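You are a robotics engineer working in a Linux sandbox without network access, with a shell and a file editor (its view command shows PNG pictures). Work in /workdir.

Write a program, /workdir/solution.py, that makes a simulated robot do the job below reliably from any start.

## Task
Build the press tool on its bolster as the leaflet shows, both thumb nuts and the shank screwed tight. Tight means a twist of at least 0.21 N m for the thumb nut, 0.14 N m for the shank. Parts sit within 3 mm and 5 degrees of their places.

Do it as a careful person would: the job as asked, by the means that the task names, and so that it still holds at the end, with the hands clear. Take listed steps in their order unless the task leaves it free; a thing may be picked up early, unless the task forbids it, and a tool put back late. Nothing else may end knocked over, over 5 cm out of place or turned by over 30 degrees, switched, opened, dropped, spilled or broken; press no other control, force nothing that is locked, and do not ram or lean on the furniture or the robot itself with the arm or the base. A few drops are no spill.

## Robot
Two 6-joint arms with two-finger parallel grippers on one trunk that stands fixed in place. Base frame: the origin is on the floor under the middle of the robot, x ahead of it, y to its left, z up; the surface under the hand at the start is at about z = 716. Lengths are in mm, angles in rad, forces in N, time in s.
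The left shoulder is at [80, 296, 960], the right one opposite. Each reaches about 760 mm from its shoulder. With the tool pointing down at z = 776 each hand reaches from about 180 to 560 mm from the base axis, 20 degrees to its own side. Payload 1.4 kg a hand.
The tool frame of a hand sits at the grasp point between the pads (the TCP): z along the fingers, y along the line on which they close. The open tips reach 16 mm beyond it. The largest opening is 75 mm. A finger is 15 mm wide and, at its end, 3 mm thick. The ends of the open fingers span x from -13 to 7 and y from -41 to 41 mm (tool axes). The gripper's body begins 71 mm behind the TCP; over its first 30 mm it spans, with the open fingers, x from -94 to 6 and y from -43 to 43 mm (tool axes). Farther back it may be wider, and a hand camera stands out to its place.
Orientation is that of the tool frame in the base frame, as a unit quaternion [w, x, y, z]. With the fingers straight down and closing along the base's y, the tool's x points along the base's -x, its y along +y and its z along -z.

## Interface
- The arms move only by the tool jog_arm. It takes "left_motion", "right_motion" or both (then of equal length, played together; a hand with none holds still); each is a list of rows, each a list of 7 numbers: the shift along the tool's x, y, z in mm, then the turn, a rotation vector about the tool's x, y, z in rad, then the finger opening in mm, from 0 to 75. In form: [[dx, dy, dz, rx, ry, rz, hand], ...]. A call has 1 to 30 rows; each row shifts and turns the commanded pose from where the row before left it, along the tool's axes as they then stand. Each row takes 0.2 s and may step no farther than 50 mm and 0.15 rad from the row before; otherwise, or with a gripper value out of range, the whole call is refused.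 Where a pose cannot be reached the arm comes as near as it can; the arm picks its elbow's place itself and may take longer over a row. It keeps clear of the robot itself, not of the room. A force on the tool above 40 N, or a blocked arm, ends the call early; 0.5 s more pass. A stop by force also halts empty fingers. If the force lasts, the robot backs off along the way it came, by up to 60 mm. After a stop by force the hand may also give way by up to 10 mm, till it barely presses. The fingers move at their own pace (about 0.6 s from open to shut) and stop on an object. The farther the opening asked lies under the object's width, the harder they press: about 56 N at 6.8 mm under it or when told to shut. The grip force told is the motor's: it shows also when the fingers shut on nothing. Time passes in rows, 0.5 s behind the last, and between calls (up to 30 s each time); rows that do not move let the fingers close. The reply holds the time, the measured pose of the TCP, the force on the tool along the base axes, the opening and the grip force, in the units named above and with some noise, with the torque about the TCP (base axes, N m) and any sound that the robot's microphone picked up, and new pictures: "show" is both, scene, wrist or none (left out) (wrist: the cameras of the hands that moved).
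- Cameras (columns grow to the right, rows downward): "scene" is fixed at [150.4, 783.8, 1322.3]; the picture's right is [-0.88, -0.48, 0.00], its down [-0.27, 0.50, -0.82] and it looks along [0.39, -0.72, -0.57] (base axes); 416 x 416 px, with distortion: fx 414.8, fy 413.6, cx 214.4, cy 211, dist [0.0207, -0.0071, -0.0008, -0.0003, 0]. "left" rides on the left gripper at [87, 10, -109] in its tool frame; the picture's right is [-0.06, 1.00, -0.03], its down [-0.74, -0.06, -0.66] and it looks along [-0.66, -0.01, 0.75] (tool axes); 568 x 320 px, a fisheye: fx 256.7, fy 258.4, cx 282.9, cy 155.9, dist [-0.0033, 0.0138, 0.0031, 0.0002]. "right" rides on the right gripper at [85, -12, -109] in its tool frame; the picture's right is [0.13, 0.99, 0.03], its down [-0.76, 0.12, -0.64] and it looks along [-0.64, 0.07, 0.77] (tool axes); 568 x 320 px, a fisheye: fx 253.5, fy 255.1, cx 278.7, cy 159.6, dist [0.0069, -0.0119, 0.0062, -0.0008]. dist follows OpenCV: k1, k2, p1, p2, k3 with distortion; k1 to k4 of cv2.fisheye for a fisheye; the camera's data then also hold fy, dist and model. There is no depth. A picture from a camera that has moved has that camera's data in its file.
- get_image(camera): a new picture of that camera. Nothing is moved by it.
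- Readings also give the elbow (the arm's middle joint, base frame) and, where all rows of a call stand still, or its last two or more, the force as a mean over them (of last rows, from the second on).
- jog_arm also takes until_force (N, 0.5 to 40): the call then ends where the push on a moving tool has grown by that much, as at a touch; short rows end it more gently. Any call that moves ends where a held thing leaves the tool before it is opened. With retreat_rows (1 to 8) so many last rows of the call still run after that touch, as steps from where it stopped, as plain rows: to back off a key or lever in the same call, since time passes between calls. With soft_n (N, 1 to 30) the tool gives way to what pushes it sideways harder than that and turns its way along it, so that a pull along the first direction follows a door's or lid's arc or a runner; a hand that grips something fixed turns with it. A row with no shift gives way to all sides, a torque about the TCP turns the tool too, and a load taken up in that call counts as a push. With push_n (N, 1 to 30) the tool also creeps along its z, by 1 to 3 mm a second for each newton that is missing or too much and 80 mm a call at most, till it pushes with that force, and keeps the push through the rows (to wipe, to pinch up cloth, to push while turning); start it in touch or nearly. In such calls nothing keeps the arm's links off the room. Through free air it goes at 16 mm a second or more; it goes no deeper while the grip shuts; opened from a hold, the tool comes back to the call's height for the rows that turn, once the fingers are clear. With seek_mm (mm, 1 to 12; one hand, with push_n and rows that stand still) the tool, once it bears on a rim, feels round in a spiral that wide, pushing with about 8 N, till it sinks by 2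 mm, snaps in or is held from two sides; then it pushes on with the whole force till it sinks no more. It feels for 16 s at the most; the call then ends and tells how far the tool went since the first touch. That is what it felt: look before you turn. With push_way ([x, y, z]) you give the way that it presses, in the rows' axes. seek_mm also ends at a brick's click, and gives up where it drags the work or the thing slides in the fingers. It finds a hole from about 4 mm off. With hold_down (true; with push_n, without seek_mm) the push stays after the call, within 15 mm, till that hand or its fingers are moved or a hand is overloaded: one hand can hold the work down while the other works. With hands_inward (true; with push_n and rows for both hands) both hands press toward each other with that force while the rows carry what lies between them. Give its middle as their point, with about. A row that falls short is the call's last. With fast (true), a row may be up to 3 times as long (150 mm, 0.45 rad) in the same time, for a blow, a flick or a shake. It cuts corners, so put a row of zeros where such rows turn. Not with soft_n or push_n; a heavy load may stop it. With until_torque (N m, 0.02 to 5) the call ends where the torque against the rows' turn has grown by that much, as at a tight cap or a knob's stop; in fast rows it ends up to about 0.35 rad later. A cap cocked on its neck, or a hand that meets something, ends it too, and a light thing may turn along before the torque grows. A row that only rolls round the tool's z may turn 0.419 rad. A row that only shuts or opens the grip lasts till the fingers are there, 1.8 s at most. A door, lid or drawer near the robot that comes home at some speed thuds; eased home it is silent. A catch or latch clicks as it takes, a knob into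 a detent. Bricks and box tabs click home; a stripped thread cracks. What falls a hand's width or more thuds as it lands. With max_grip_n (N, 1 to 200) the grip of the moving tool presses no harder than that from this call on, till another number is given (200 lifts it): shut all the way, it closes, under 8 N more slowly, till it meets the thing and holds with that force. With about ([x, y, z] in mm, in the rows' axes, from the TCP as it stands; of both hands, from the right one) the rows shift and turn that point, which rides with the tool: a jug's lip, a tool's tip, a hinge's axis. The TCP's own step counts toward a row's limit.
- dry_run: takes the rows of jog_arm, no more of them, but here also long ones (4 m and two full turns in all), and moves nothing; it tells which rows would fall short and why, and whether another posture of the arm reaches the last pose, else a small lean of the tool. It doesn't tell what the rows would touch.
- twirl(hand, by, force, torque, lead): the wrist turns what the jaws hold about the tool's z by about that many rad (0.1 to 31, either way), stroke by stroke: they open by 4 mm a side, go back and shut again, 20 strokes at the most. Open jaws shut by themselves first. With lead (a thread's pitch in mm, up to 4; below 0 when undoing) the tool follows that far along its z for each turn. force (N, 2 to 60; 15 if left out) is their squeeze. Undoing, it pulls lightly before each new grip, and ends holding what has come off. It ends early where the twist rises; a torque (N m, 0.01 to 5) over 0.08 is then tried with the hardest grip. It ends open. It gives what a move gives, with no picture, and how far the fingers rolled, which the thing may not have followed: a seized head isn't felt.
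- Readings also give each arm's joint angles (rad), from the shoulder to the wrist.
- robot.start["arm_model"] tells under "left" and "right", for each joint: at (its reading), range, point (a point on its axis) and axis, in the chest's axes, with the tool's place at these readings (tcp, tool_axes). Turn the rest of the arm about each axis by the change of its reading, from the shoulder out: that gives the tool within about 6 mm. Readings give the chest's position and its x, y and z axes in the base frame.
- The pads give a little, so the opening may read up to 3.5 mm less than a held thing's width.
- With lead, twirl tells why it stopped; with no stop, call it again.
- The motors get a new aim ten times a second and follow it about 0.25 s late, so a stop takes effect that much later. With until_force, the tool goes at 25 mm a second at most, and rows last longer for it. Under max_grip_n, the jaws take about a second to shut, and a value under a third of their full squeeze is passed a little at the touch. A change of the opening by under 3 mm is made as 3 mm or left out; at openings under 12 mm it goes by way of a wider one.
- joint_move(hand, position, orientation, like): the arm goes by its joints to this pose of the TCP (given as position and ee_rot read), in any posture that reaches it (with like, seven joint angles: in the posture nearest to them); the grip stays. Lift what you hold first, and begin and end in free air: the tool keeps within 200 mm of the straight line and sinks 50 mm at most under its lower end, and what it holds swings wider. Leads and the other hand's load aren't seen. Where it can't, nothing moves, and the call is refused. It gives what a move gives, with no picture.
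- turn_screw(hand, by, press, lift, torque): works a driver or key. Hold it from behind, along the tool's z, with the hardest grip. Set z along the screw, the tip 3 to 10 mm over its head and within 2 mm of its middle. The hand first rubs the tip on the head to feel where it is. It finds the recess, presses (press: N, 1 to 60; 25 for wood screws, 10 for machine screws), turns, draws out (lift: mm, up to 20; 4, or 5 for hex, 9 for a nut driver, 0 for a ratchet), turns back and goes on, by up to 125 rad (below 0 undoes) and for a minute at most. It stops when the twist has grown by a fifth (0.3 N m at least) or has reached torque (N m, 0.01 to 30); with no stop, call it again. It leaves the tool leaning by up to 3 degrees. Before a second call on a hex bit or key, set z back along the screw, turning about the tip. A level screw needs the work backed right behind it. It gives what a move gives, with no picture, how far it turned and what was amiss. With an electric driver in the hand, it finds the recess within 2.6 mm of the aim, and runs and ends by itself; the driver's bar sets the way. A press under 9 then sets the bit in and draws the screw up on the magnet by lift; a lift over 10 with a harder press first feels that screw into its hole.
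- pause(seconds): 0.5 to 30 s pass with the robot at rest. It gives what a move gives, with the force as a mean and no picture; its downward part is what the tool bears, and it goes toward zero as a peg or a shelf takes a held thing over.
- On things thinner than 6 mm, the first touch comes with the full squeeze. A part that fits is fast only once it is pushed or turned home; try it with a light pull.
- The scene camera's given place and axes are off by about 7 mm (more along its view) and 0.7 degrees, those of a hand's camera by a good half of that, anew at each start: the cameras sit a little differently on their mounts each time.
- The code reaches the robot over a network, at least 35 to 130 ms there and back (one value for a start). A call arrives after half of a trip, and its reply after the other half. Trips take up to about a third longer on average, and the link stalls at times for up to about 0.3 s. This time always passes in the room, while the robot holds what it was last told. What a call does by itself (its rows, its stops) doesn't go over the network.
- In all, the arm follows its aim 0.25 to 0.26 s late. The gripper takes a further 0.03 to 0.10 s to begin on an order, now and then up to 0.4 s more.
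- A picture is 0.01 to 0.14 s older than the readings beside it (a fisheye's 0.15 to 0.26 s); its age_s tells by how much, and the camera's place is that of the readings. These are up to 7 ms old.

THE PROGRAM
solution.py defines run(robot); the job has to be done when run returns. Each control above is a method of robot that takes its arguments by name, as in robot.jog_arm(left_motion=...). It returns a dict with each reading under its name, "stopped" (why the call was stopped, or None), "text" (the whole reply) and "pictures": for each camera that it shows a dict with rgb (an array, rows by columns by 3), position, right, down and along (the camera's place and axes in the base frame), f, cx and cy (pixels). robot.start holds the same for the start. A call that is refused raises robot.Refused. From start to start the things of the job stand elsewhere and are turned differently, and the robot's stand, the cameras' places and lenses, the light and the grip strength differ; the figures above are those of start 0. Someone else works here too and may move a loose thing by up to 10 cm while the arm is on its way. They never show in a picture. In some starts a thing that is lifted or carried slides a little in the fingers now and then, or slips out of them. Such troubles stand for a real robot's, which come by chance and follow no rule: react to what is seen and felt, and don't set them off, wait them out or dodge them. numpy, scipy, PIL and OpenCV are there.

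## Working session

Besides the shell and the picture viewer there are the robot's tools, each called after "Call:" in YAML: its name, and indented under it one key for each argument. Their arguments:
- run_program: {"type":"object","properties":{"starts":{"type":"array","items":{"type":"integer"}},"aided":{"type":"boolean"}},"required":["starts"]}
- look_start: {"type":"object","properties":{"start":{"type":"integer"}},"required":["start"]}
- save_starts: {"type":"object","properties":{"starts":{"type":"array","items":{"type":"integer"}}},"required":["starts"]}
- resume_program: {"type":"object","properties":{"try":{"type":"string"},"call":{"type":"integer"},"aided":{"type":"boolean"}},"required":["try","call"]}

Start 0 reads:
time: 0.0
left_position: [312.3, 241.9, 1012.8]
left_ee_rot: [0.001, 0.004, 1.0, -0.003]
left_ft_force: [-0.7, 0.7, -0.9]
left_torque: [0.0, -0.01, 0.0]
left_finger_gap: 75.0
left_finger_force: 0.0
left_joint angles: [0.192, 0.119, 0.0, 1.569, 1.45, 1.566, 0.185]
left_elbow: [110.0, 289.8, 1222.1]
right_position: [268.9, -23.0, 935.1]
right_ee_rot: [-0.002, -0.01, 1.0, 0.006]
right_ft_force: [0.1, 0.0, 0.0]
right_torque: [-0.04, -0.01, -0.01]
right_finger_gap: 75.0
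right_finger_force: 0.0
right_joint angles: [0.829, 0.405, 0.0, 1.515, 1.216, 1.562, 0.81]
right_elbow: [144.0, -209.0, 1203.0]
chest position: [-0.2, -0.1, 959.9]
chest axes: [[1.0, 0.0002, 0.0], [-0.0002, 1.0, 0.0], [0.0, 0.0, 1.0]]
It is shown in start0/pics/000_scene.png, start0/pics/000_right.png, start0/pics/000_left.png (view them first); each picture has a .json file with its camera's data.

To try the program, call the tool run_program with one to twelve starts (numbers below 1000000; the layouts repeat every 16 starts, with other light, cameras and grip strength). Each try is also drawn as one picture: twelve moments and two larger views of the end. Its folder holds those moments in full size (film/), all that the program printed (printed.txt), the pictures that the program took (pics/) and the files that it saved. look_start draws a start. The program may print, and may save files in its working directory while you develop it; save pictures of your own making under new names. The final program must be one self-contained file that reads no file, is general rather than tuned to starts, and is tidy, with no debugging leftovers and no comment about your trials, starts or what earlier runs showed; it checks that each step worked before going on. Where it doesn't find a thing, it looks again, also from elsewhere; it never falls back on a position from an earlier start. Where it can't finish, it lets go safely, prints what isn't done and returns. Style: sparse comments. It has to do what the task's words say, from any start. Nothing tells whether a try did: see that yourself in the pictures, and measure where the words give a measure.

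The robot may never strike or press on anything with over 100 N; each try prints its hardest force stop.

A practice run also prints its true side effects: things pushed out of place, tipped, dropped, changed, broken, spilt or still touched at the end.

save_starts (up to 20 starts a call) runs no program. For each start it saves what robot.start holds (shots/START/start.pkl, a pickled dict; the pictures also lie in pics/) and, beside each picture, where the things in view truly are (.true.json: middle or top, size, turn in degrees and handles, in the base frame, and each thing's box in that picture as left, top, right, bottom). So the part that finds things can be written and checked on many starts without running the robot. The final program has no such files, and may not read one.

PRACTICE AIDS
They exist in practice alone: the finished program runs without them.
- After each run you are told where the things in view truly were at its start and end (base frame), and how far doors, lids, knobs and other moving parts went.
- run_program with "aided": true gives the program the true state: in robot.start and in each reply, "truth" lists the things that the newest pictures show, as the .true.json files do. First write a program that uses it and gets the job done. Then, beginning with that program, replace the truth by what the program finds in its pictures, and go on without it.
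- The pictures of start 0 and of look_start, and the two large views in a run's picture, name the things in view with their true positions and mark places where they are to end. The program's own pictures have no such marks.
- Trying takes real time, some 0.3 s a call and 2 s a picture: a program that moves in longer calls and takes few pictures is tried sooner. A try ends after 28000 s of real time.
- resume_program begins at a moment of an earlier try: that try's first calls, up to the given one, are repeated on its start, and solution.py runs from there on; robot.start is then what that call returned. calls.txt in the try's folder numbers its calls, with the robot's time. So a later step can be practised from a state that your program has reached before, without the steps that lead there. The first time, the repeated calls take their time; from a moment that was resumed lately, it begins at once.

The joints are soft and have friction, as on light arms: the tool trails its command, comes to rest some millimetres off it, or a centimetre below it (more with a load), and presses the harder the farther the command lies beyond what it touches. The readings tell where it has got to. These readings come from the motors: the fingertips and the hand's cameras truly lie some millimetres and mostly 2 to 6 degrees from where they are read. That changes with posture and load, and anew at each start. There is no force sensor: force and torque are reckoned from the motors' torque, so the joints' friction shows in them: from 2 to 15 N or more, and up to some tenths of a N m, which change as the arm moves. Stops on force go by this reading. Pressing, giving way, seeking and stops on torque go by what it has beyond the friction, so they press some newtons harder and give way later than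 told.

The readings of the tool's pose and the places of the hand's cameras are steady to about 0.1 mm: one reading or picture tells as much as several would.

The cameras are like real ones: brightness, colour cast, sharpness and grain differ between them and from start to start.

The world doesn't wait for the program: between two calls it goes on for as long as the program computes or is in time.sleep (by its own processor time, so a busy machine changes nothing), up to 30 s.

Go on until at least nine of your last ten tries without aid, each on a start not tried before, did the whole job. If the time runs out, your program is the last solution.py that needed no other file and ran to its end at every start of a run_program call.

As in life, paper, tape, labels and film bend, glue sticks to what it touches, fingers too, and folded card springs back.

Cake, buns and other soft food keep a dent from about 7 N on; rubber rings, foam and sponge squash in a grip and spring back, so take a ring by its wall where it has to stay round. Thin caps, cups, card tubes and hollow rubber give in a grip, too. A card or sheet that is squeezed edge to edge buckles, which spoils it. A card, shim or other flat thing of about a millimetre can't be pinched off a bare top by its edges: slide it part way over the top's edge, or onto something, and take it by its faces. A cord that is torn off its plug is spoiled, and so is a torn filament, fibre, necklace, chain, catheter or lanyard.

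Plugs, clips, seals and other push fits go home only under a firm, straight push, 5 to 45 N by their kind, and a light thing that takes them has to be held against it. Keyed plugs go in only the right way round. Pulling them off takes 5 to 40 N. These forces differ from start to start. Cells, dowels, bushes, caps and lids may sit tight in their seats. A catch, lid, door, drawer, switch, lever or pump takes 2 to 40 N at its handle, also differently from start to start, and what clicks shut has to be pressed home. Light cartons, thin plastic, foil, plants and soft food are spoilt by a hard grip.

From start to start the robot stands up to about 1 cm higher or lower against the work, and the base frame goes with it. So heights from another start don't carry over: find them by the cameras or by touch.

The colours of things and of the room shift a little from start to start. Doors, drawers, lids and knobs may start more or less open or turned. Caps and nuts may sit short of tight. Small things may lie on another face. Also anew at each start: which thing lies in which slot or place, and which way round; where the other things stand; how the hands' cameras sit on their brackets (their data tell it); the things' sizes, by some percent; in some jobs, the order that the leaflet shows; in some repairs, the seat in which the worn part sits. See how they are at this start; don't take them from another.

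```bash
cd /workdir; ls -laR . | head -50; for f in start0/pics/*.json; do echo $f; cat $f; echo; done; nproc; free -g; python3 -c "import cv2, numpy, scipy; print(cv2.__version__, numpy.__version__, scipy.__version__)"
```

```text
.:
total 16
drwxr-xr-x  4 agent agent 4096 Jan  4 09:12 .
drwxr-xr-x 22 root  root  4096 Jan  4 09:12 ..
drwxr-xr-x  2 agent agent 4096 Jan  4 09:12 pics
drwxr-xr-x  3 agent agent 4096 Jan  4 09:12 start0

./pics:
total 8
drwxr-xr-x 2 agent agent 4096 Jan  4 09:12 .
drwxr-xr-x 4 agent agent 4096 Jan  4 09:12 ..

./start0:
total 12
drwxr-xr-x 3 agent agent 4096 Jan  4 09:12 .
drwxr-xr-x 4 agent agent 4096 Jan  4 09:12 ..
drwxr-xr-x 2 agent agent 4096 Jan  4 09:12 pics

./start0/pics:
total 788
drwxr-xr-x 2 agent agent   4096 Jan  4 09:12 .
drwxr-xr-x 3 agent agent   4096 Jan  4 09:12 ..
-rw-r--r-- 1 agent agent    272 Jan  1  1970 000_left.json
-rw-r--r-- 1 agent agent 282067 Jan  1  1970 000_left.png
-rw-r--r-- 1 agent agent    274 Jan  1  1970 000_right.json
-rw-r--r-- 1 agent agent 223771 Jan  1  1970 000_right.png
-rw-r--r-- 1 agent agent    277 Jan  1  1970 000_scene.json
-rw-r--r-- 1 agent agent 275070 Jan  1  1970 000_scene.png
start0/pics/000_left.json
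{"position": [225.3, 252.2, 1122.1], "right": [0.0642, 0.9976, 0.0245], "down": [0.7435, -0.0642, 0.6656], "along": [0.6656, -0.0246, -0.7459], "f": 256.7, "cx": 282.9, "cy": 155.9, "fy": 258.4, "dist": [-0.0033, 0.0138, 0.0031, 0.0002], "model": "fisheye", "age_s": 0.22}
start0/pics/000_right.json
{"position": [184.5, -36.4, 1044.4], "right": [-0.1531, 0.9881, -0.0145], "down": [0.7587, 0.1269, 0.6389], "along": [0.6331, 0.0868, -0.7691], "f": 253.5, "cx": 278.7, "cy": 159.6, "fy": 255.1, "dist": [0.0069, -0.0119, 0.0062, -0.0008], "model": "fisheye", "age_s": 0.166}
start0/pics/000_scene.json
{"position": [150.4, 783.8, 1322.3], "right": [-0.8791, -0.4767, 0.0], "down": [-0.2702, 0.4983, -0.8238], "along": [0.3927, -0.7242, -0.5668], "f": 414.8, "cx": 214.4, "cy": 211.0, "fy": 413.6, "dist": [0.0207, -0.0071, -0.0008, -0.0003, 0], "model": "radial", "age_s": 0.031}
2
               total        used        free      shared  buff/cache   available
Mem:               3           0           3           0           0           3
Swap:              0           0           0
4.12.0 2.3.5 1.16.1
```

View /workdir/start0/pics/000_scene.png

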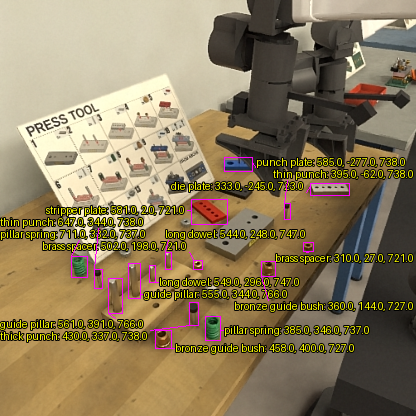

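View /workdir/start0/pics/000_right.png

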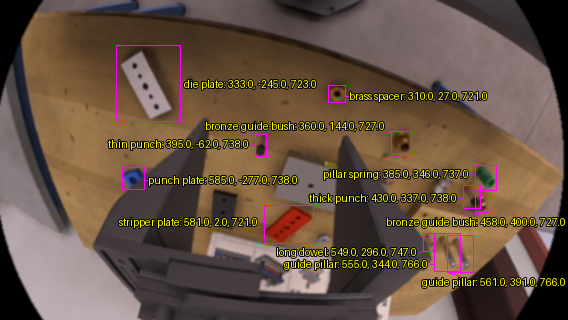

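View /workdir/start0/pics/000_left.png

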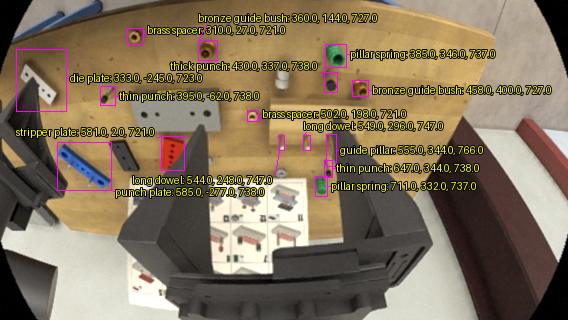

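Call:
save_starts:
  starts: [0,1,2,3,4,5,6,7,8,9,10,11,12,13,14,15]

```text
shots/0: start.pkl, pics/000_scene.true.json, pics/000_right.true.json, pics/000_left.true.json
shots/1: start.pkl, pics/000_scene.true.json, pics/000_right.true.json, pics/000_left.true.json
shots/2: start.pkl, pics/000_scene.true.json, pics/000_right.true.json, pics/000_left.true.json
shots/3: start.pkl, pics/000_scene.true.json, pics/000_right.true.json, pics/000_left.true.json
shots/4: start.pkl, pics/000_scene.true.json, pics/000_right.true.json, pics/000_left.true.json
shots/5: start.pkl, pics/000_scene.true.json, pics/000_right.true.json, pics/000_left.true.json
shots/6: start.pkl, pics/000_scene.true.json, pics/000_right.true.json, pics/000_left.true.json
shots/7: start.pkl, pics/000_scene.true.json, pics/000_right.true.json, pics/000_left.true.json
shots/8: start.pkl, pics/000_scene.true.json, pics/000_right.true.json, pics/000_left.true.json
shots/9: start.pkl, pics/000_scene.true.json, pics/000_right.true.json, pics/000_left.true.json
shots/10: start.pkl, pics/000_scene.true.json, pics/000_right.true.json, pics/000_left.true.json
shots/11: start.pkl, pics/000_scene.true.json, pics/000_right.true.json, pics/000_left.true.json
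shots/12: start.pkl, pics/000_scene.true.json, pics/000_right.true.json, pics/000_left.true.json
shots/13: start.pkl, pics/000_scene.true.json, pics/000_right.true.json, pics/000_left.true.json
shots/14: start.pkl, pics/000_scene.true.json, pics/000_right.true.json, pics/000_left.true.json
shots/15: start.pkl, pics/000_scene.true.json, pics/000_right.true.json, pics/000_left.true.json
```

```bash
cd /workdir; ls -la shots/0 shots/0/pics; for c in scene right left; do echo $c; cat shots/0/pics/000_$c.true.json; echo; done; python3 -c "
import pickle
d=pickle.load(open('shots/0/start.pkl','rb'))
for k,v in d.items():
    if k=='pictures':
        for c,p in v.items(): print(c,{a:(b if a!='rgb' else b.shape) for a,b in p.items()})
    else: print(k,':',v)
"; pip list 2>/dev/null; which gcc g++ cc clang
```

```text
shots/0:
total 1592
drwxr-xr-x  3 agent agent    4096 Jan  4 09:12 .
drwxr-xr-x 18 agent agent    4096 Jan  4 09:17 ..
drwxr-xr-x  2 agent agent    4096 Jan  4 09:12 pics
-rw-r--r--  1 agent agent 1614699 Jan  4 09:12 start.pkl

shots/0/pics:
total 760
drwxr-xr-x 2 agent agent   4096 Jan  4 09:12 .
drwxr-xr-x 3 agent agent   4096 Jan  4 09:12 ..
-rw-r--r-- 1 agent agent    272 Jan  1  1970 000_left.json
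-rw-r--r-- 1 agent agent 267092 Jan  1  1970 000_left.png
-rw-r--r-- 1 agent agent   2710 Jan  1  1970 000_left.true.json
-rw-r--r-- 1 agent agent    274 Jan  1  1970 000_right.json
-rw-r--r-- 1 agent agent 210765 Jan  1  1970 000_right.png
-rw-r--r-- 1 agent agent   2636 Jan  1  1970 000_right.true.json
-rw-r--r-- 1 agent agent    277 Jan  1  1970 000_scene.json
-rw-r--r-- 1 agent agent 259888 Jan  1  1970 000_scene.png
-rw-r--r-- 1 agent agent   2751 Jan  1  1970 000_scene.true.json
scene
{"time_s": 0.0, "things": [{"name": "guide pillar", "centre": [561.0, 391.0, 766.0], "size": [15.0, 15.0, 93.0], "yaw": -12.0, "tilt": 0, "foot_top_z": [720.0, 813.0], "box": [108, 278, 122, 313]}, {"name": "long dowel", "centre": [549.0, 296.0, 747.0], "size": [9.0, 9.0, 54.0], "yaw": 9.0, "tilt": 0, "foot_top_z": [720.0, 774.0], "box": [149, 265, 155, 282]}, {"name": "brass spacer", "centre": [502.0, 198.0, 721.0], "size": [20.0, 20.0, 9.0], "yaw": 85.0, "tilt": 0, "foot_top_z": [716.0, 725.0], "box": [193, 260, 202, 269]}, {"name": "pillar spring", "centre": [385.0, 346.0, 737.0], "size": [25.0, 25.0, 41.0], "yaw": 147.0, "tilt": 0, "foot_top_z": [716.0, 757.0], "box": [205, 316, 220, 340]}, {"name": "bronze guide bush", "centre": [458.0, 400.0, 727.0], "size": [28.0, 28.0, 22.0], "yaw": 145.0, "tilt": 0, "foot_top_z": [716.0, 738.0], "box": [155, 330, 171, 348]}, {"name": "guide pillar", "centre": [555.0, 344.0, 766.0], "size": [15.0, 15.0, 93.0], "yaw": 171.0, "tilt": 0, "foot_top_z": [720.0, 813.0], "box": [128, 263, 140, 298]}, {"name": "long dowel", "centre": [544.0, 248.0, 747.0], "size": [9.0, 9.0, 54.0], "yaw": 20.0, "tilt": 0, "foot_top_z": [720.0, 774.0], "box": [165, 252, 171, 269]}, {"name": "brass spacer", "centre": [310.0, 27.0, 721.0], "size": [20.0, 20.0, 9.0], "yaw":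 138.0, "tilt": 0, "foot_top_z": [716.0, 725.0], "box": [303, 242, 313, 251]}, {"name": "pillar spring", "centre": [711.0, 332.0, 737.0], "size": [25.0, 25.0, 41.0], "yaw": -89.0, "tilt": 0, "foot_top_z": [716.0, 757.0], "box": [71, 256, 87, 277]}, {"name": "bronze guide bush", "centre": [360.0, 144.0, 727.0], "size": [28.0, 28.0, 22.0], "yaw": 112.0, "tilt": 0, "foot_top_z": [716.0, 738.0], "box": [261, 261, 275, 276]}, {"name": "die plate", "centre": [333.0, -245.0, 723.0], "size": [96.0, 45.0, 13.0], "yaw": -152.0, "tilt": 0, "foot_top_z": [716.0, 729.0], "box": [310, 183, 349, 195]}, {"name": "stripper plate", "centre": [581.0, 2.0, 721.0], "size": [96.0, 45.0, 9.0], "yaw": 153.0, "tilt": 0, "foot_top_z": [716.0, 725.0], "box": [191, 199, 227, 224]}, {"name": "punch plate", "centre": [585.0, -277.0, 738.0], "size": [163.0, 45.0, 45.0], "yaw": 27.0, "tilt": 0, "foot_top_z": [716.0, 761.0], "box": [224, 157, 252, 171]}, {"name": "thin punch", "centre": [395.0, -62.0, 738.0], "size": [13.0, 13.0, 45.0], "yaw": -150.0, "tilt": 0, "foot_top_z": [716.0, 761.0], "box": [284, 203, 290, 219]}, {"name": "thick punch", "centre": [430.0, 337.0, 738.0], "size": [16.0, 16.0, 45.0], "yaw": 84.0, "tilt": 0, "foot_top_z": [716.0, 761.0], "box": [189, 302, 198, 325]}, {"name": "thin punch", "centre": [647.0, 344.0, 738.0], "size": [13.0, 13.0, 45.0], "yaw": -115.0, "tilt": 0, "foot_top_z": [716.0, 761.0], "box": [94, 269, 102, 288]}]}
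right
{"time_s": 0.0, "things": [{"name": "guide pillar", "centre": [561.0, 391.0, 766.0], "size": [15.0, 15.0, 93.0], "yaw": -12.0, "tilt": 0, "foot_top_z": [720.0, 813.0], "box": [447, 235, 473, 272]}, {"name": "long dowel", "centre": [549.0, 296.0, 747.0], "size": [9.0, 9.0, 54.0], "yaw": 9.0, "tilt": 0, "foot_top_z": [720.0, 774.0], "box": [423, 233, 435, 251]}, {"name": "brass spacer", "centre": [502.0, 198.0, 721.0], "size": [20.0, 20.0, 9.0], "yaw": 85.0, "tilt": 0, "foot_top_z": [716.0, 725.0]}, {"name": "pillar spring", "centre": [385.0, 346.0, 737.0], "size": [25.0, 25.0, 41.0], "yaw": 147.0, "tilt": 0, "foot_top_z": [716.0, 757.0], "box": [475, 165, 496, 190]}, {"name": "bronze guide bush", "centre": [458.0, 400.0, 727.0], "size": [28.0, 28.0, 22.0], "yaw": 145.0, "tilt": 0, "foot_top_z": [716.0, 738.0], "box": [475, 195, 487, 212]}, {"name": "guide pillar", "centre": [555.0, 344.0, 766.0], "size": [15.0, 15.0, 93.0], "yaw": 171.0, "tilt": 0, "foot_top_z": [720.0, 813.0], "box": [434, 233, 460, 271]}, {"name": "long dowel", "centre": [544.0, 248.0, 747.0], "size": [9.0, 9.0, 54.0], "yaw": 20.0, "tilt": 0, "foot_top_z": [720.0, 774.0]}, {"name": "brass spacer", "centre": [310.0, 27.0, 721.0], "size": [20.0, 20.0, 9.0], "yaw": 138.0, "tilt": 0, "foot_top_z": [716.0, 725.0], "box": [328, 85, 345, 102]}, {"name": "pillar spring", "centre": [711.0, 332.0, 737.0], "size": [25.0, 25.0, 41.0], "yaw": -89.0, "tilt": 0, "foot_top_z": [716.0, 757.0]}, {"name": "bronze guide bush", "centre": [360.0, 144.0, 727.0], "size": [28.0, 28.0, 22.0], "yaw": 112.0, "tilt": 0, "foot_top_z": [716.0, 738.0], "box": [391, 131, 411, 153]}, {"name": "die plate", "centre": [333.0, -245.0, 723.0], "size": [96.0, 45.0, 13.0], "yaw": -152.0, "tilt": 0, "foot_top_z": [716.0, 729.0], "box": [116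, 45, 180, 121]}, {"name": "stripper plate", "centre": [581.0, 2.0, 721.0], "size": [96.0, 45.0, 9.0], "yaw": 153.0, "tilt": 0, "foot_top_z": [716.0, 725.0], "box": [264, 205, 313, 243]}, {"name": "punch plate", "centre": [585.0, -277.0, 738.0], "size": [163.0, 45.0, 45.0], "yaw": 27.0, "tilt": 0, "foot_top_z": [716.0, 761.0], "box": [122, 167, 144, 189]}, {"name": "thin punch", "centre": [395.0, -62.0, 738.0], "size": [13.0, 13.0, 45.0], "yaw": -150.0, "tilt": 0, "foot_top_z": [716.0, 761.0], "box": [255, 134, 266, 156]}, {"name": "thick punch", "centre": [430.0, 337.0, 738.0], "size": [16.0, 16.0, 45.0], "yaw": 84.0, "tilt": 0, "foot_top_z": [716.0, 761.0], "box": [463, 185, 480, 208]}, {"name": "thin punch", "centre": [647.0, 344.0, 738.0], "size": [13.0, 13.0, 45.0], "yaw": -115.0, "tilt": 0, "foot_top_z": [716.0, 761.0]}]}
left
{"time_s": 0.0, "things": [{"name": "guide pillar", "centre": [561.0, 391.0, 766.0], "size": [15.0, 15.0, 93.0], "yaw": -12.0, "tilt": 0, "foot_top_z": [720.0, 813.0]}, {"name": "long dowel", "centre": [549.0, 296.0, 747.0], "size": [9.0, 9.0, 54.0], "yaw": 9.0, "tilt": 0, "foot_top_z": [720.0, 774.0], "box": [303, 135, 310, 150]}, {"name": "brass spacer", "centre": [502.0, 198.0, 721.0], "size": [20.0, 20.0, 9.0], "yaw": 85.0, "tilt": 0, "foot_top_z": [716.0, 725.0], "box": [247, 110, 258, 121]}, {"name": "pillar spring", "centre": [385.0, 346.0, 737.0], "size": [25.0, 25.0, 41.0], "yaw": 147.0, "tilt": 0, "foot_top_z": [716.0, 757.0], "box": [325, 44, 346, 67]}, {"name": "bronze guide bush", "centre": [458.0, 400.0, 727.0], "size": [28.0, 28.0, 22.0], "yaw": 145.0, "tilt": 0, "foot_top_z": [716.0, 738.0], "box": [352, 80, 368, 96]}, {"name": "guide pillar", "centre": [555.0, 344.0, 766.0], "size": [15.0, 15.0, 93.0], "yaw": 171.0, "tilt": 0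, "foot_top_z": [720.0, 813.0], "box": [326, 134, 336, 166]}, {"name": "long dowel", "centre": [544.0, 248.0, 747.0], "size": [9.0, 9.0, 54.0], "yaw": 20.0, "tilt": 0, "foot_top_z": [720.0, 774.0], "box": [279, 135, 284, 150]}, {"name": "brass spacer", "centre": [310.0, 27.0, 721.0], "size": [20.0, 20.0, 9.0], "yaw": 138.0, "tilt": 0, "foot_top_z": [716.0, 725.0], "box": [127, 28, 143, 44]}, {"name": "pillar spring", "centre": [711.0, 332.0, 737.0], "size": [25.0, 25.0, 41.0], "yaw": -89.0, "tilt": 0, "foot_top_z": [716.0, 757.0], "box": [315, 176, 327, 196]}, {"name": "bronze guide bush", "centre": [360.0, 144.0, 727.0], "size": [28.0, 28.0, 22.0], "yaw": 112.0, "tilt": 0, "foot_top_z": [716.0, 738.0], "box": [198, 40, 217, 60]}, {"name": "die plate", "centre": [333.0, -245.0, 723.0], "size": [96.0, 45.0, 13.0], "yaw": -152.0, "tilt": 0, "foot_top_z": [716.0, 729.0], "box": [16, 49, 66, 111]}, {"name": "stripper plate", "centre": [581.0, 2.0, 721.0], "size": [96.0, 45.0, 9.0], "yaw": 153.0, "tilt": 0, "foot_top_z": [716.0, 725.0], "box": [161, 136, 184, 170]}, {"name": "punch plate", "centre": [585.0, -277.0, 738.0], "size": [163.0, 45.0, 45.0], "yaw": 27.0, "tilt": 0, "foot_top_z": [716.0, 761.0], "box": [57, 142, 111, 190]}, {"name": "thin punch", "centre": [395.0, -62.0, 738.0], "size": [13.0, 13.0, 45.0], "yaw": -150.0, "tilt": 0, "foot_top_z": [716.0, 761.0], "box": [100, 86, 115, 105]}, {"name": "thick punch", "centre": [430.0, 337.0, 738.0], "size": [16.0, 16.0, 45.0], "yaw": 84.0, "tilt": 0, "foot_top_z": [716.0, 761.0], "box": [324, 72, 337, 92]}, {"name": "thin punch", "centre": [647.0, 344.0, 738.0], "size": [13.0, 13.0, 45.0], "yaw": -115.0, "tilt": 0, "foot_top_z": [716.0, 761.0], "box": [324, 160, 332, 177]}]}
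stopped : None
text : time: 0.0
left_position: [312.3, 241.9, 1012.8]
left_ee_rot: [0.001, 0.004, 1.0, -0.003]
left_ft_force: [-0.7, 0.7, -0.9]
left_torque: [0.0, -0.01, 0.0]
left_finger_gap: 75.0
left_finger_force: 0.0
left_joint angles: [0.192, 0.119, 0.0, 1.569, 1.45, 1.566, 0.185]
left_elbow: [110.0, 289.8, 1222.1]
right_position: [268.9, -23.0, 935.1]
right_ee_rot: [-0.002, -0.01, 1.0, 0.006]
right_ft_force: [0.1, 0.0, 0.0]
right_torque: [-0.04, -0.01, -0.01]
right_finger_gap: 75.0
right_finger_force: 0.0
right_joint angles: [0.829, 0.405, 0.0, 1.515, 1.216, 1.562, 0.81]
right_elbow: [144.0, -209.0, 1203.0]
chest position: [-0.2, -0.1, 959.9]
chest axes: [[1.0, 0.0002, 0.0], [-0.0002, 1.0, 0.0], [0.0, 0.0, 1.0]]
time : 0.0
left_position : [312.3, 241.9, 1012.8]
left_ee_rot : [0.001, 0.004, 1.0, -0.003]
left_ft_force : [-0.7, 0.7, -0.9]
left_torque : [0.0, -0.01, 0.0]
left_finger_gap : 75.0
left_finger_force : 0.0
left_joint angles : [0.192, 0.119, 0.0, 1.569, 1.45, 1.566, 0.185]
left_elbow : [110.0, 289.8, 1222.1]
right_position : [268.9, -23.0, 935.1]
right_ee_rot : [-0.002, -0.01, 1.0, 0.006]
right_ft_force : [0.1, 0.0, 0.0]
right_torque : [-0.04, -0.01, -0.01]
right_finger_gap : 75.0
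right_finger_force : 0.0
right_joint angles : [0.829, 0.405, 0.0, 1.515, 1.216, 1.562, 0.81]
right_elbow : [144.0, -209.0, 1203.0]
chest position : [-0.2, -0.1, 959.9]
chest axes : [[1.0, 0.0002, 0.0], [-0.0002, 1.0, 0.0], [0.0, 0.0, 1.0]]
scene {'position': array([ 150.4,  783.8, 1322.3]), 'right': array([-0.8791, -0.4767,  0.    ]), 'down': array([-0.2702,  0.4983, -0.8238]), 'along': array([ 0.3927, -0.7242, -0.5668]), 'f': 414.8, 'cx': 214.4, 'cy': 211.0, 'fy': 413.6, 'dist': array([ 0.0207, -0.0071, -0.0008, -0.0003,  0.    ]), 'model': 'radial', 'age_s': 0.031, 'rgb': (416, 416, 3)}
right {'position': array([ 184.5,  -36.4, 1044.4]), 'right': array([-0.1531,  0.9881, -0.0145]), 'down': array([0.7587, 0.1269, 0.6389]), 'along': array([ 0.6331,  0.0868, -0.7691]), 'f': 253.5, 'cx': 278.7, 'cy': 159.6, 'fy': 255.1, 'dist': array([ 0.0069, -0.0119,  0.0062, -0.0008]), 'model': 'fisheye', 'age_s': 0.166, 'rgb': (320, 568, 3)}
left {'position': array([ 225.3,  252.2, 1122.1]), 'right': array([0.0642, 0.9976, 0.0245]), 'down': array([ 0.7435, -0.0642,  0.6656]), 'along': array([ 0.6656, -0.0246, -0.7459]), 'f': 256.7, 'cx': 282.9, 'cy': 155.9, 'fy': 258.4, 'dist': array([-0.0033,  0.0138,  0.0031,  0.0002]), 'model': 'fisheye', 'age_s': 0.22, 'rgb': (320, 568, 3)}
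arm_model : {'left': {'at': [0.19268, 0.11938, 0.0, 1.56888, 1.45124, 1.56626, 0.18448], 'range': [[-2.58309, 3.01942], [-1.53589, 2.05949], [0.0, 0.0], [0.03491, 3.05433], [-1.53589, 1.53589], [0.03491, 3.10669], [-2.05949, 2.05949]], 'point': [[60.0, 300.0, -40.9], [79.6, 296.1, 0.0], [79.6, 296.1, 0.0], [110.5, 290.1, 262.1], [356.2, 242.2, 293.0], [395.1, 234.6, 219.1], [356.4, 242.0, 183.7]], 'axis': [[0.0, 0.0, -1.0], [0.1915, 0.9815, 0.0], [0.0, 0.0, 0.0], [0.1915, 0.9815, 0.0], [0.1915, 0.9815, 0.0], [0.9815, -0.1915, 0.0021], [-0.0012, 0.0048, 1.0]], 'slides': [False, False, False, False, False, False, False], 'tcp': [312.6, 241.7, 52.6], 'tool_axes': [[-1.0, 0.0083, -0.0012], [0.0083, 1.0, -0.0048], [0.0012, -0.0048, -1.0]]}, 'right': {'at': [0.82851, 0.40439, 0.0, 1.51547, 1.21667, 1.56137, 0.80913], 'range': [[-2.58309, 3.01942], [-1.53589, 2.05949], [0.0, 0.0], [0.03491, 3.05433], [-1.53589, 1.53589], [0.03491, 3.10669], [-2.05949, 2.05949]], 'point': [[60.0, -300.0, -40.9], [73.5, -285.2, 0.0], [73.5, -285.2, 0.0], [143.7, -208.7, 242.7], [313.2, -23.9, 215.3], [340.2, 5.4, 141.5], [313.4, -23.3, 106.0]], 'axis': [[0.0, 0.0, 1.0], [-0.7369, 0.676, 0.0], [0.0, 0.0, 0.0], [-0.7369, 0.676, 0.0], [-0.7369, 0.676, 0.0], [-0.676, -0.7369, -0.005], [-0.0036, 0.0101, -0.9999]], 'slides': [False, False, False, False, False, False, False], 'tcp': [268.9, -22.9, -24.9], 'tool_axes': [[-0.9998, -0.0194, 0.0034], [-0.0193, 0.9998, 0.0101], [-0.0036, 0.0101, -0.9999]]}}which: no gcc in (/usr/local/sbin:/usr/local/bin:/usr/sbin:/usr/bin:/sbin:/bin)
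which: no g++ in (/usr/local/sbin:/usr/local/bin:/usr/sbin:/usr/bin:/sbin:/bin)
which: no cc in (/usr/local/sbin:/usr/local/bin:/usr/sbin:/usr/bin:/sbin:/bin)
which: no clang in (/usr/local/sbin:/usr/local/bin:/usr/sbin:/usr/bin:/sbin:/bin)
```

```bash
cd /workdir; python3 -c "
import cv2
im=cv2.imread('shots/0/pics/000_scene.png')
cv2.imwrite('pics/a.png',cv2.resize(im,None,fx=3,fy=3,interpolation=cv2.INTER_CUBIC))
"
```

```text
(no output)
```

View /workdir/pics/a.png

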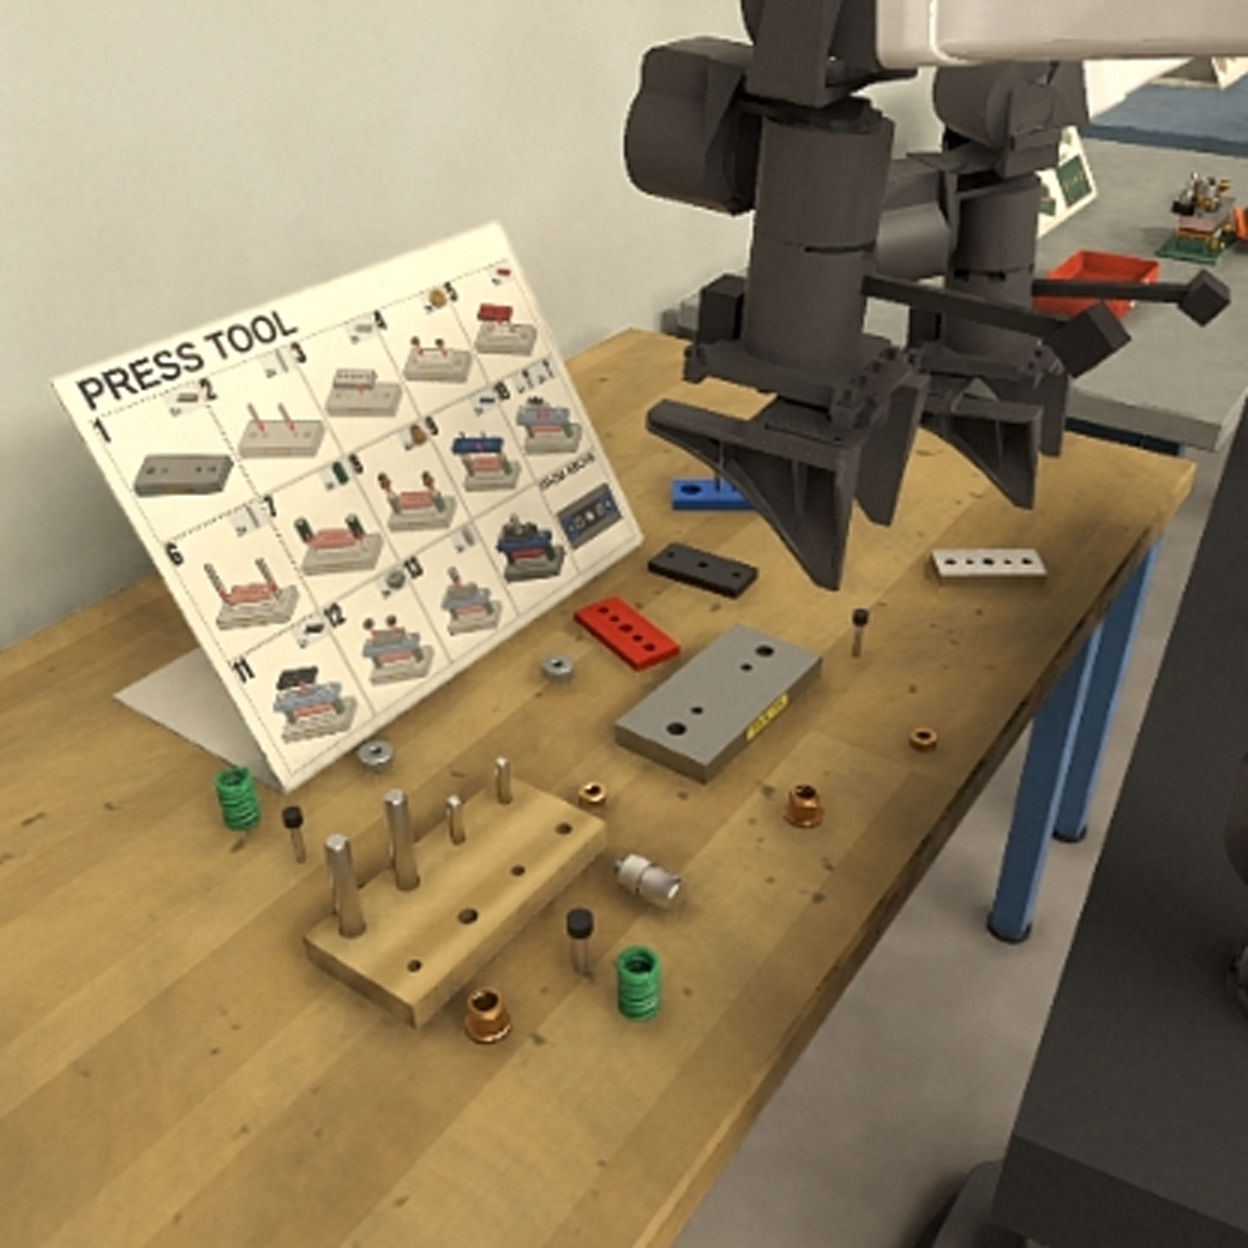

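```bash
cd /workdir; python3 -c "
import cv2, numpy as np
for g in range(4):
    ims=[]
    for s in range(4*g,4*g+4):
        im=cv2.imread(f'shots/{s}/pics/000_scene.png')
        im=cv2.resize(im[60:380],None,fx=2.2,fy=2.2,interpolation=cv2.INTER_CUBIC)
        cv2.putText(im,str(s),(10,30),0,1,(0,0,255),2)
        ims.append(im)
    cv2.imwrite(f'pics/g{g}.png',np.vstack([np.hstack(ims[:2]),np.hstack(ims[2:])]))
"
python3 -c "
import json
for s in range(16):
    seen={}
    for c in ['scene','left','right']:
        for t in json.load(open(f'shots/{s}/pics/000_{c}.true.json'))['things']:
            seen[(t['name'],tuple(t['centre']))]=t
    print('start',s, json.load(open(f'shots/{s}/pics/000_scene.json'))['position'])
    for k,t in sorted(seen.items()): print('  ',t['name'],t['centre'],t['size'],t['yaw'],t['tilt'],t['foot_top_z'])
" > truths.txt; head -70 truths.txt; grep start truths.txt; grep -v ' 0 \[' truths.txt | grep -v start
```

```text
start 0 [150.4, 783.8, 1322.3]
   brass spacer [310.0, 27.0, 721.0] [20.0, 20.0, 9.0] 138.0 0 [716.0, 725.0]
   brass spacer [502.0, 198.0, 721.0] [20.0, 20.0, 9.0] 85.0 0 [716.0, 725.0]
   bronze guide bush [360.0, 144.0, 727.0] [28.0, 28.0, 22.0] 112.0 0 [716.0, 738.0]
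   bronze guide bush [458.0, 400.0, 727.0] [28.0, 28.0, 22.0] 145.0 0 [716.0, 738.0]
   die plate [333.0, -245.0, 723.0] [96.0, 45.0, 13.0] -152.0 0 [716.0, 729.0]
   guide pillar [555.0, 344.0, 766.0] [15.0, 15.0, 93.0] 171.0 0 [720.0, 813.0]
   guide pillar [561.0, 391.0, 766.0] [15.0, 15.0, 93.0] -12.0 0 [720.0, 813.0]
   long dowel [544.0, 248.0, 747.0] [9.0, 9.0, 54.0] 20.0 0 [720.0, 774.0]
   long dowel [549.0, 296.0, 747.0] [9.0, 9.0, 54.0] 9.0 0 [720.0, 774.0]
   pillar spring [385.0, 346.0, 737.0] [25.0, 25.0, 41.0] 147.0 0 [716.0, 757.0]
   pillar spring [711.0, 332.0, 737.0] [25.0, 25.0, 41.0] -89.0 0 [716.0, 757.0]
   punch plate [585.0, -277.0, 738.0] [163.0, 45.0, 45.0] 27.0 0 [716.0, 761.0]
   stripper plate [581.0, 2.0, 721.0] [96.0, 45.0, 9.0] 153.0 0 [716.0, 725.0]
   thick punch [430.0, 337.0, 738.0] [16.0, 16.0, 45.0] 84.0 0 [716.0, 761.0]
   thin punch [395.0, -62.0, 738.0] [13.0, 13.0, 45.0] -150.0 0 [716.0, 761.0]
   thin punch [647.0, 344.0, 738.0] [13.0, 13.0, 45.0] -115.0 0 [716.0, 761.0]
start 1 [238.8, -758.5, 1872.2]
   brass spacer [251.0, 40.0, 729.0] [21.0, 21.0, 10.0] -151.0 0 [724.0, 734.0]
   brass spacer [346.0, 457.0, 729.0] [21.0, 21.0, 10.0] 178.0 0 [724.0, 734.0]
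   bronze guide bush [178.0, 532.0, 736.0] [29.0, 29.0, 23.0] -171.0 0 [724.0, 747.0]
   bronze guide bush [263.0, 267.0, 736.0] [29.0, 29.0, 23.0] 142.0 0 [724.0, 747.0]
   die plate [608.0, -226.0, 731.0] [101.0, 47.0, 14.0] 29.0 0 [724.0, 738.0]
   guide pillar [437.0, 401.0, 777.0] [15.0, 15.0, 97.0] -110.0 0 [728.0, 825.0]
   guide pillar [445.0, 351.0, 777.0] [15.0, 15.0, 97.0] 96.0 0 [728.0, 825.0]
   long dowel [452.0, 301.0, 756.0] [10.0, 10.0, 56.0] -36.0 0 [728.0, 784.0]
   long dowel [459.0, 251.0, 756.0] [10.0, 10.0, 56.0] 140.0 0 [728.0, 784.0]
   pillar spring [460.0, 102.0, 745.0] [27.0, 27.0, 43.0] -177.0 0 [724.0, 767.0]
   pillar spring [536.0, 470.0, 745.0] [27.0, 27.0, 43.0] -113.0 0 [724.0, 767.0]
   punch plate [421.0, -216.0, 747.0] [171.0, 47.0, 47.0] -76.0 0 [724.0, 771.0]
   stripper plate [295.0, -287.0, 729.0] [101.0, 47.0, 10.0] 137.0 0 [724.0, 734.0]
   thick punch [500.0, 213.0, 747.0] [17.0, 17.0, 47.0] -43.0 0 [724.0, 771.0]
   thin punch [512.0, 19.0, 747.0] [13.0, 13.0, 47.0] -95.0 0 [724.0, 771.0]
   thin punch [539.0, 50.0, 747.0] [13.0, 13.0, 47.0] 48.0 0 [724.0, 771.0]
start 2 [-189.6, 838.7, 2188.6]
   brass spacer [656.0, 32.0, 732.0] [21.0, 21.0, 10.0] 73.0 0 [727.0, 736.0]
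   brass spacer [726.0, 150.0, 732.0] [21.0, 21.0, 10.0] -97.0 0 [727.0, 736.0]
   bronze guide bush [389.0, 130.0, 738.0] [29.0, 29.0, 23.0] -163.0 0 [727.0, 750.0]
   bronze guide bush [427.0, 295.0, 738.0] [29.0, 29.0, 23.0] -71.0 0 [727.0, 750.0]
   die plate [384.0, 29.0, 733.0] [101.0, 47.0, 14.0] -88.0 0 [727.0, 740.0]
   guide pillar [607.0, 237.0, 779.0] [15.0, 15.0, 97.0] -81.0 0 [731.0, 828.0]
   guide pillar [615.0, 188.0, 779.0] [15.0, 15.0, 97.0] 110.0 0 [731.0, 828.0]
   long dowel [624.0, 138.0, 759.0] [10.0, 10.0, 56.0] -122.0 0 [731.0, 787.0]
   long dowel [633.0, 88.0, 759.0] [10.0, 10.0, 56.0] 67.0 0 [731.0, 787.0]
   pillar spring [515.0, 275.0, 748.0] [27.0, 27.0, 43.0] 73.0 0 [727.0, 769.0]
   pillar spring [785.0, 249.0, 748.0] [27.0, 27.0, 43.0] -27.0 0 [727.0, 769.0]
   punch plate [560.0, -398.0, 750.0] [171.0, 47.0, 47.0] 135.0 0 [727.0, 773.0]
   stripper plate [388.0, -497.0, 732.0] [101.0, 47.0, 10.0] 174.0 0 [727.0, 736.0]
   thick punch [569.0, -268.0, 750.0] [17.0, 17.0, 47.0] 59.0 0 [727.0, 773.0]
   thin punch [455.0, 78.0, 750.0] [13.0, 13.0, 47.0] -87.0 0 [727.0, 773.0]
   thin punch [534.0, 346.0, 750.0] [13.0, 13.0, 47.0] 41.0 0 [727.0, 773.0]
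start 3 [67.4, 865.3, 1060.5]
   brass spacer [308.0, -96.0, 730.0] [21.0, 21.0, 10.0] 166.0 0 [725.0, 735.0]
   brass spacer [482.0, 405.0, 730.0] [21.0, 21.0, 10.0] -101.0 0 [725.0, 735.0]
   bronze guide bush [298.0, -10.0, 737.0] [29.0, 29.0, 23.0] -71.0 0 [726.0, 749.0]
   bronze guide bush [348.0, 77.0, 737.0] [29.0, 29.0, 23.0] -23.0 0 [726.0, 749.0]
   die plate [336.0, -216.0, 732.0] [100.0, 46.0, 14.0] 169.0 0 [725.0, 739.0]
   guide pillar [530.0, 224.0, 778.0] [15.0, 15.0, 97.0] -147.0 0 [729.0, 826.0]
   guide pillar [536.0, 274.0, 778.0] [15.0, 15.0, 97.0] -174.0 0 [729.0, 826.0]
   long dowel [518.0, 124.0, 757.0] [9.0, 9.0, 56.0] 137.0 0 [729.0, 785.0]
   long dowel [524.0, 174.0, 757.0] [9.0, 9.0, 56.0] 16.0 0 [729.0, 785.0]
   pillar spring [383.0, 283.0, 747.0] [26.0, 26.0, 42.0] 174.0 0 [726.0, 768.0]
   pillar spring [534.0, 340.0, 747.0] [26.0, 26.0, 42.0] -39.0 0 [726.0, 768.0]
   punch plate [443.0, -381.0, 749.0] [170.0, 46.0, 46.0] -168.0 0 [725.0, 772.0]
   stripper plate [452.0, -166.0, 730.0] [100.0, 46.0, 10.0] 6.0 0 [725.0, 735.0]
   thick punch [342.0, 407.0, 749.0] [17.0, 17.0, 46.0] 112.0 0 [725.0, 772.0]
   thin punch [549.0, -5.0, 749.0] [13.0, 13.0, 46.0] -165.0 0 [725.0, 772.0]
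   thin punch [602.0, 76.0, 749.0] [13.0, 13.0, 46.0] 38.0 0 [725.0, 772.0]
start 4 [197.5, -180.3, 1796.0]
   brass spacer [306.0, 307.0, 734.0] [21.0, 21.0, 10.0] 15.0 0 [729.0, 739.0]
start 0 [150.4, 783.8, 1322.3]
start 1 [238.8, -758.5, 1872.2]
start 2 [-189.6, 838.7, 2188.6]
start 3 [67.4, 865.3, 1060.5]
start 4 [197.5, -180.3, 1796.0]
start 5 [36.8, -143.3, 2151.7]
start 6 [204.3, -138.1, 1768.8]
start 7 [142.4, -783.5, 1387.0]
start 8 [111.0, 905.8, 1482.7]
start 9 [247.4, -712.9, 1481.3]
start 10 [283.1, 736.7, 1389.9]
start 11 [125.0, 305.9, 1785.4]
start 12 [269.3, 124.3, 1845.1]
start 13 [187.8, 310.2, 1759.9]
start 14 [-64.4, -42.9, 2158.4]
start 15 [22.7, 936.4, 1439.0]
```

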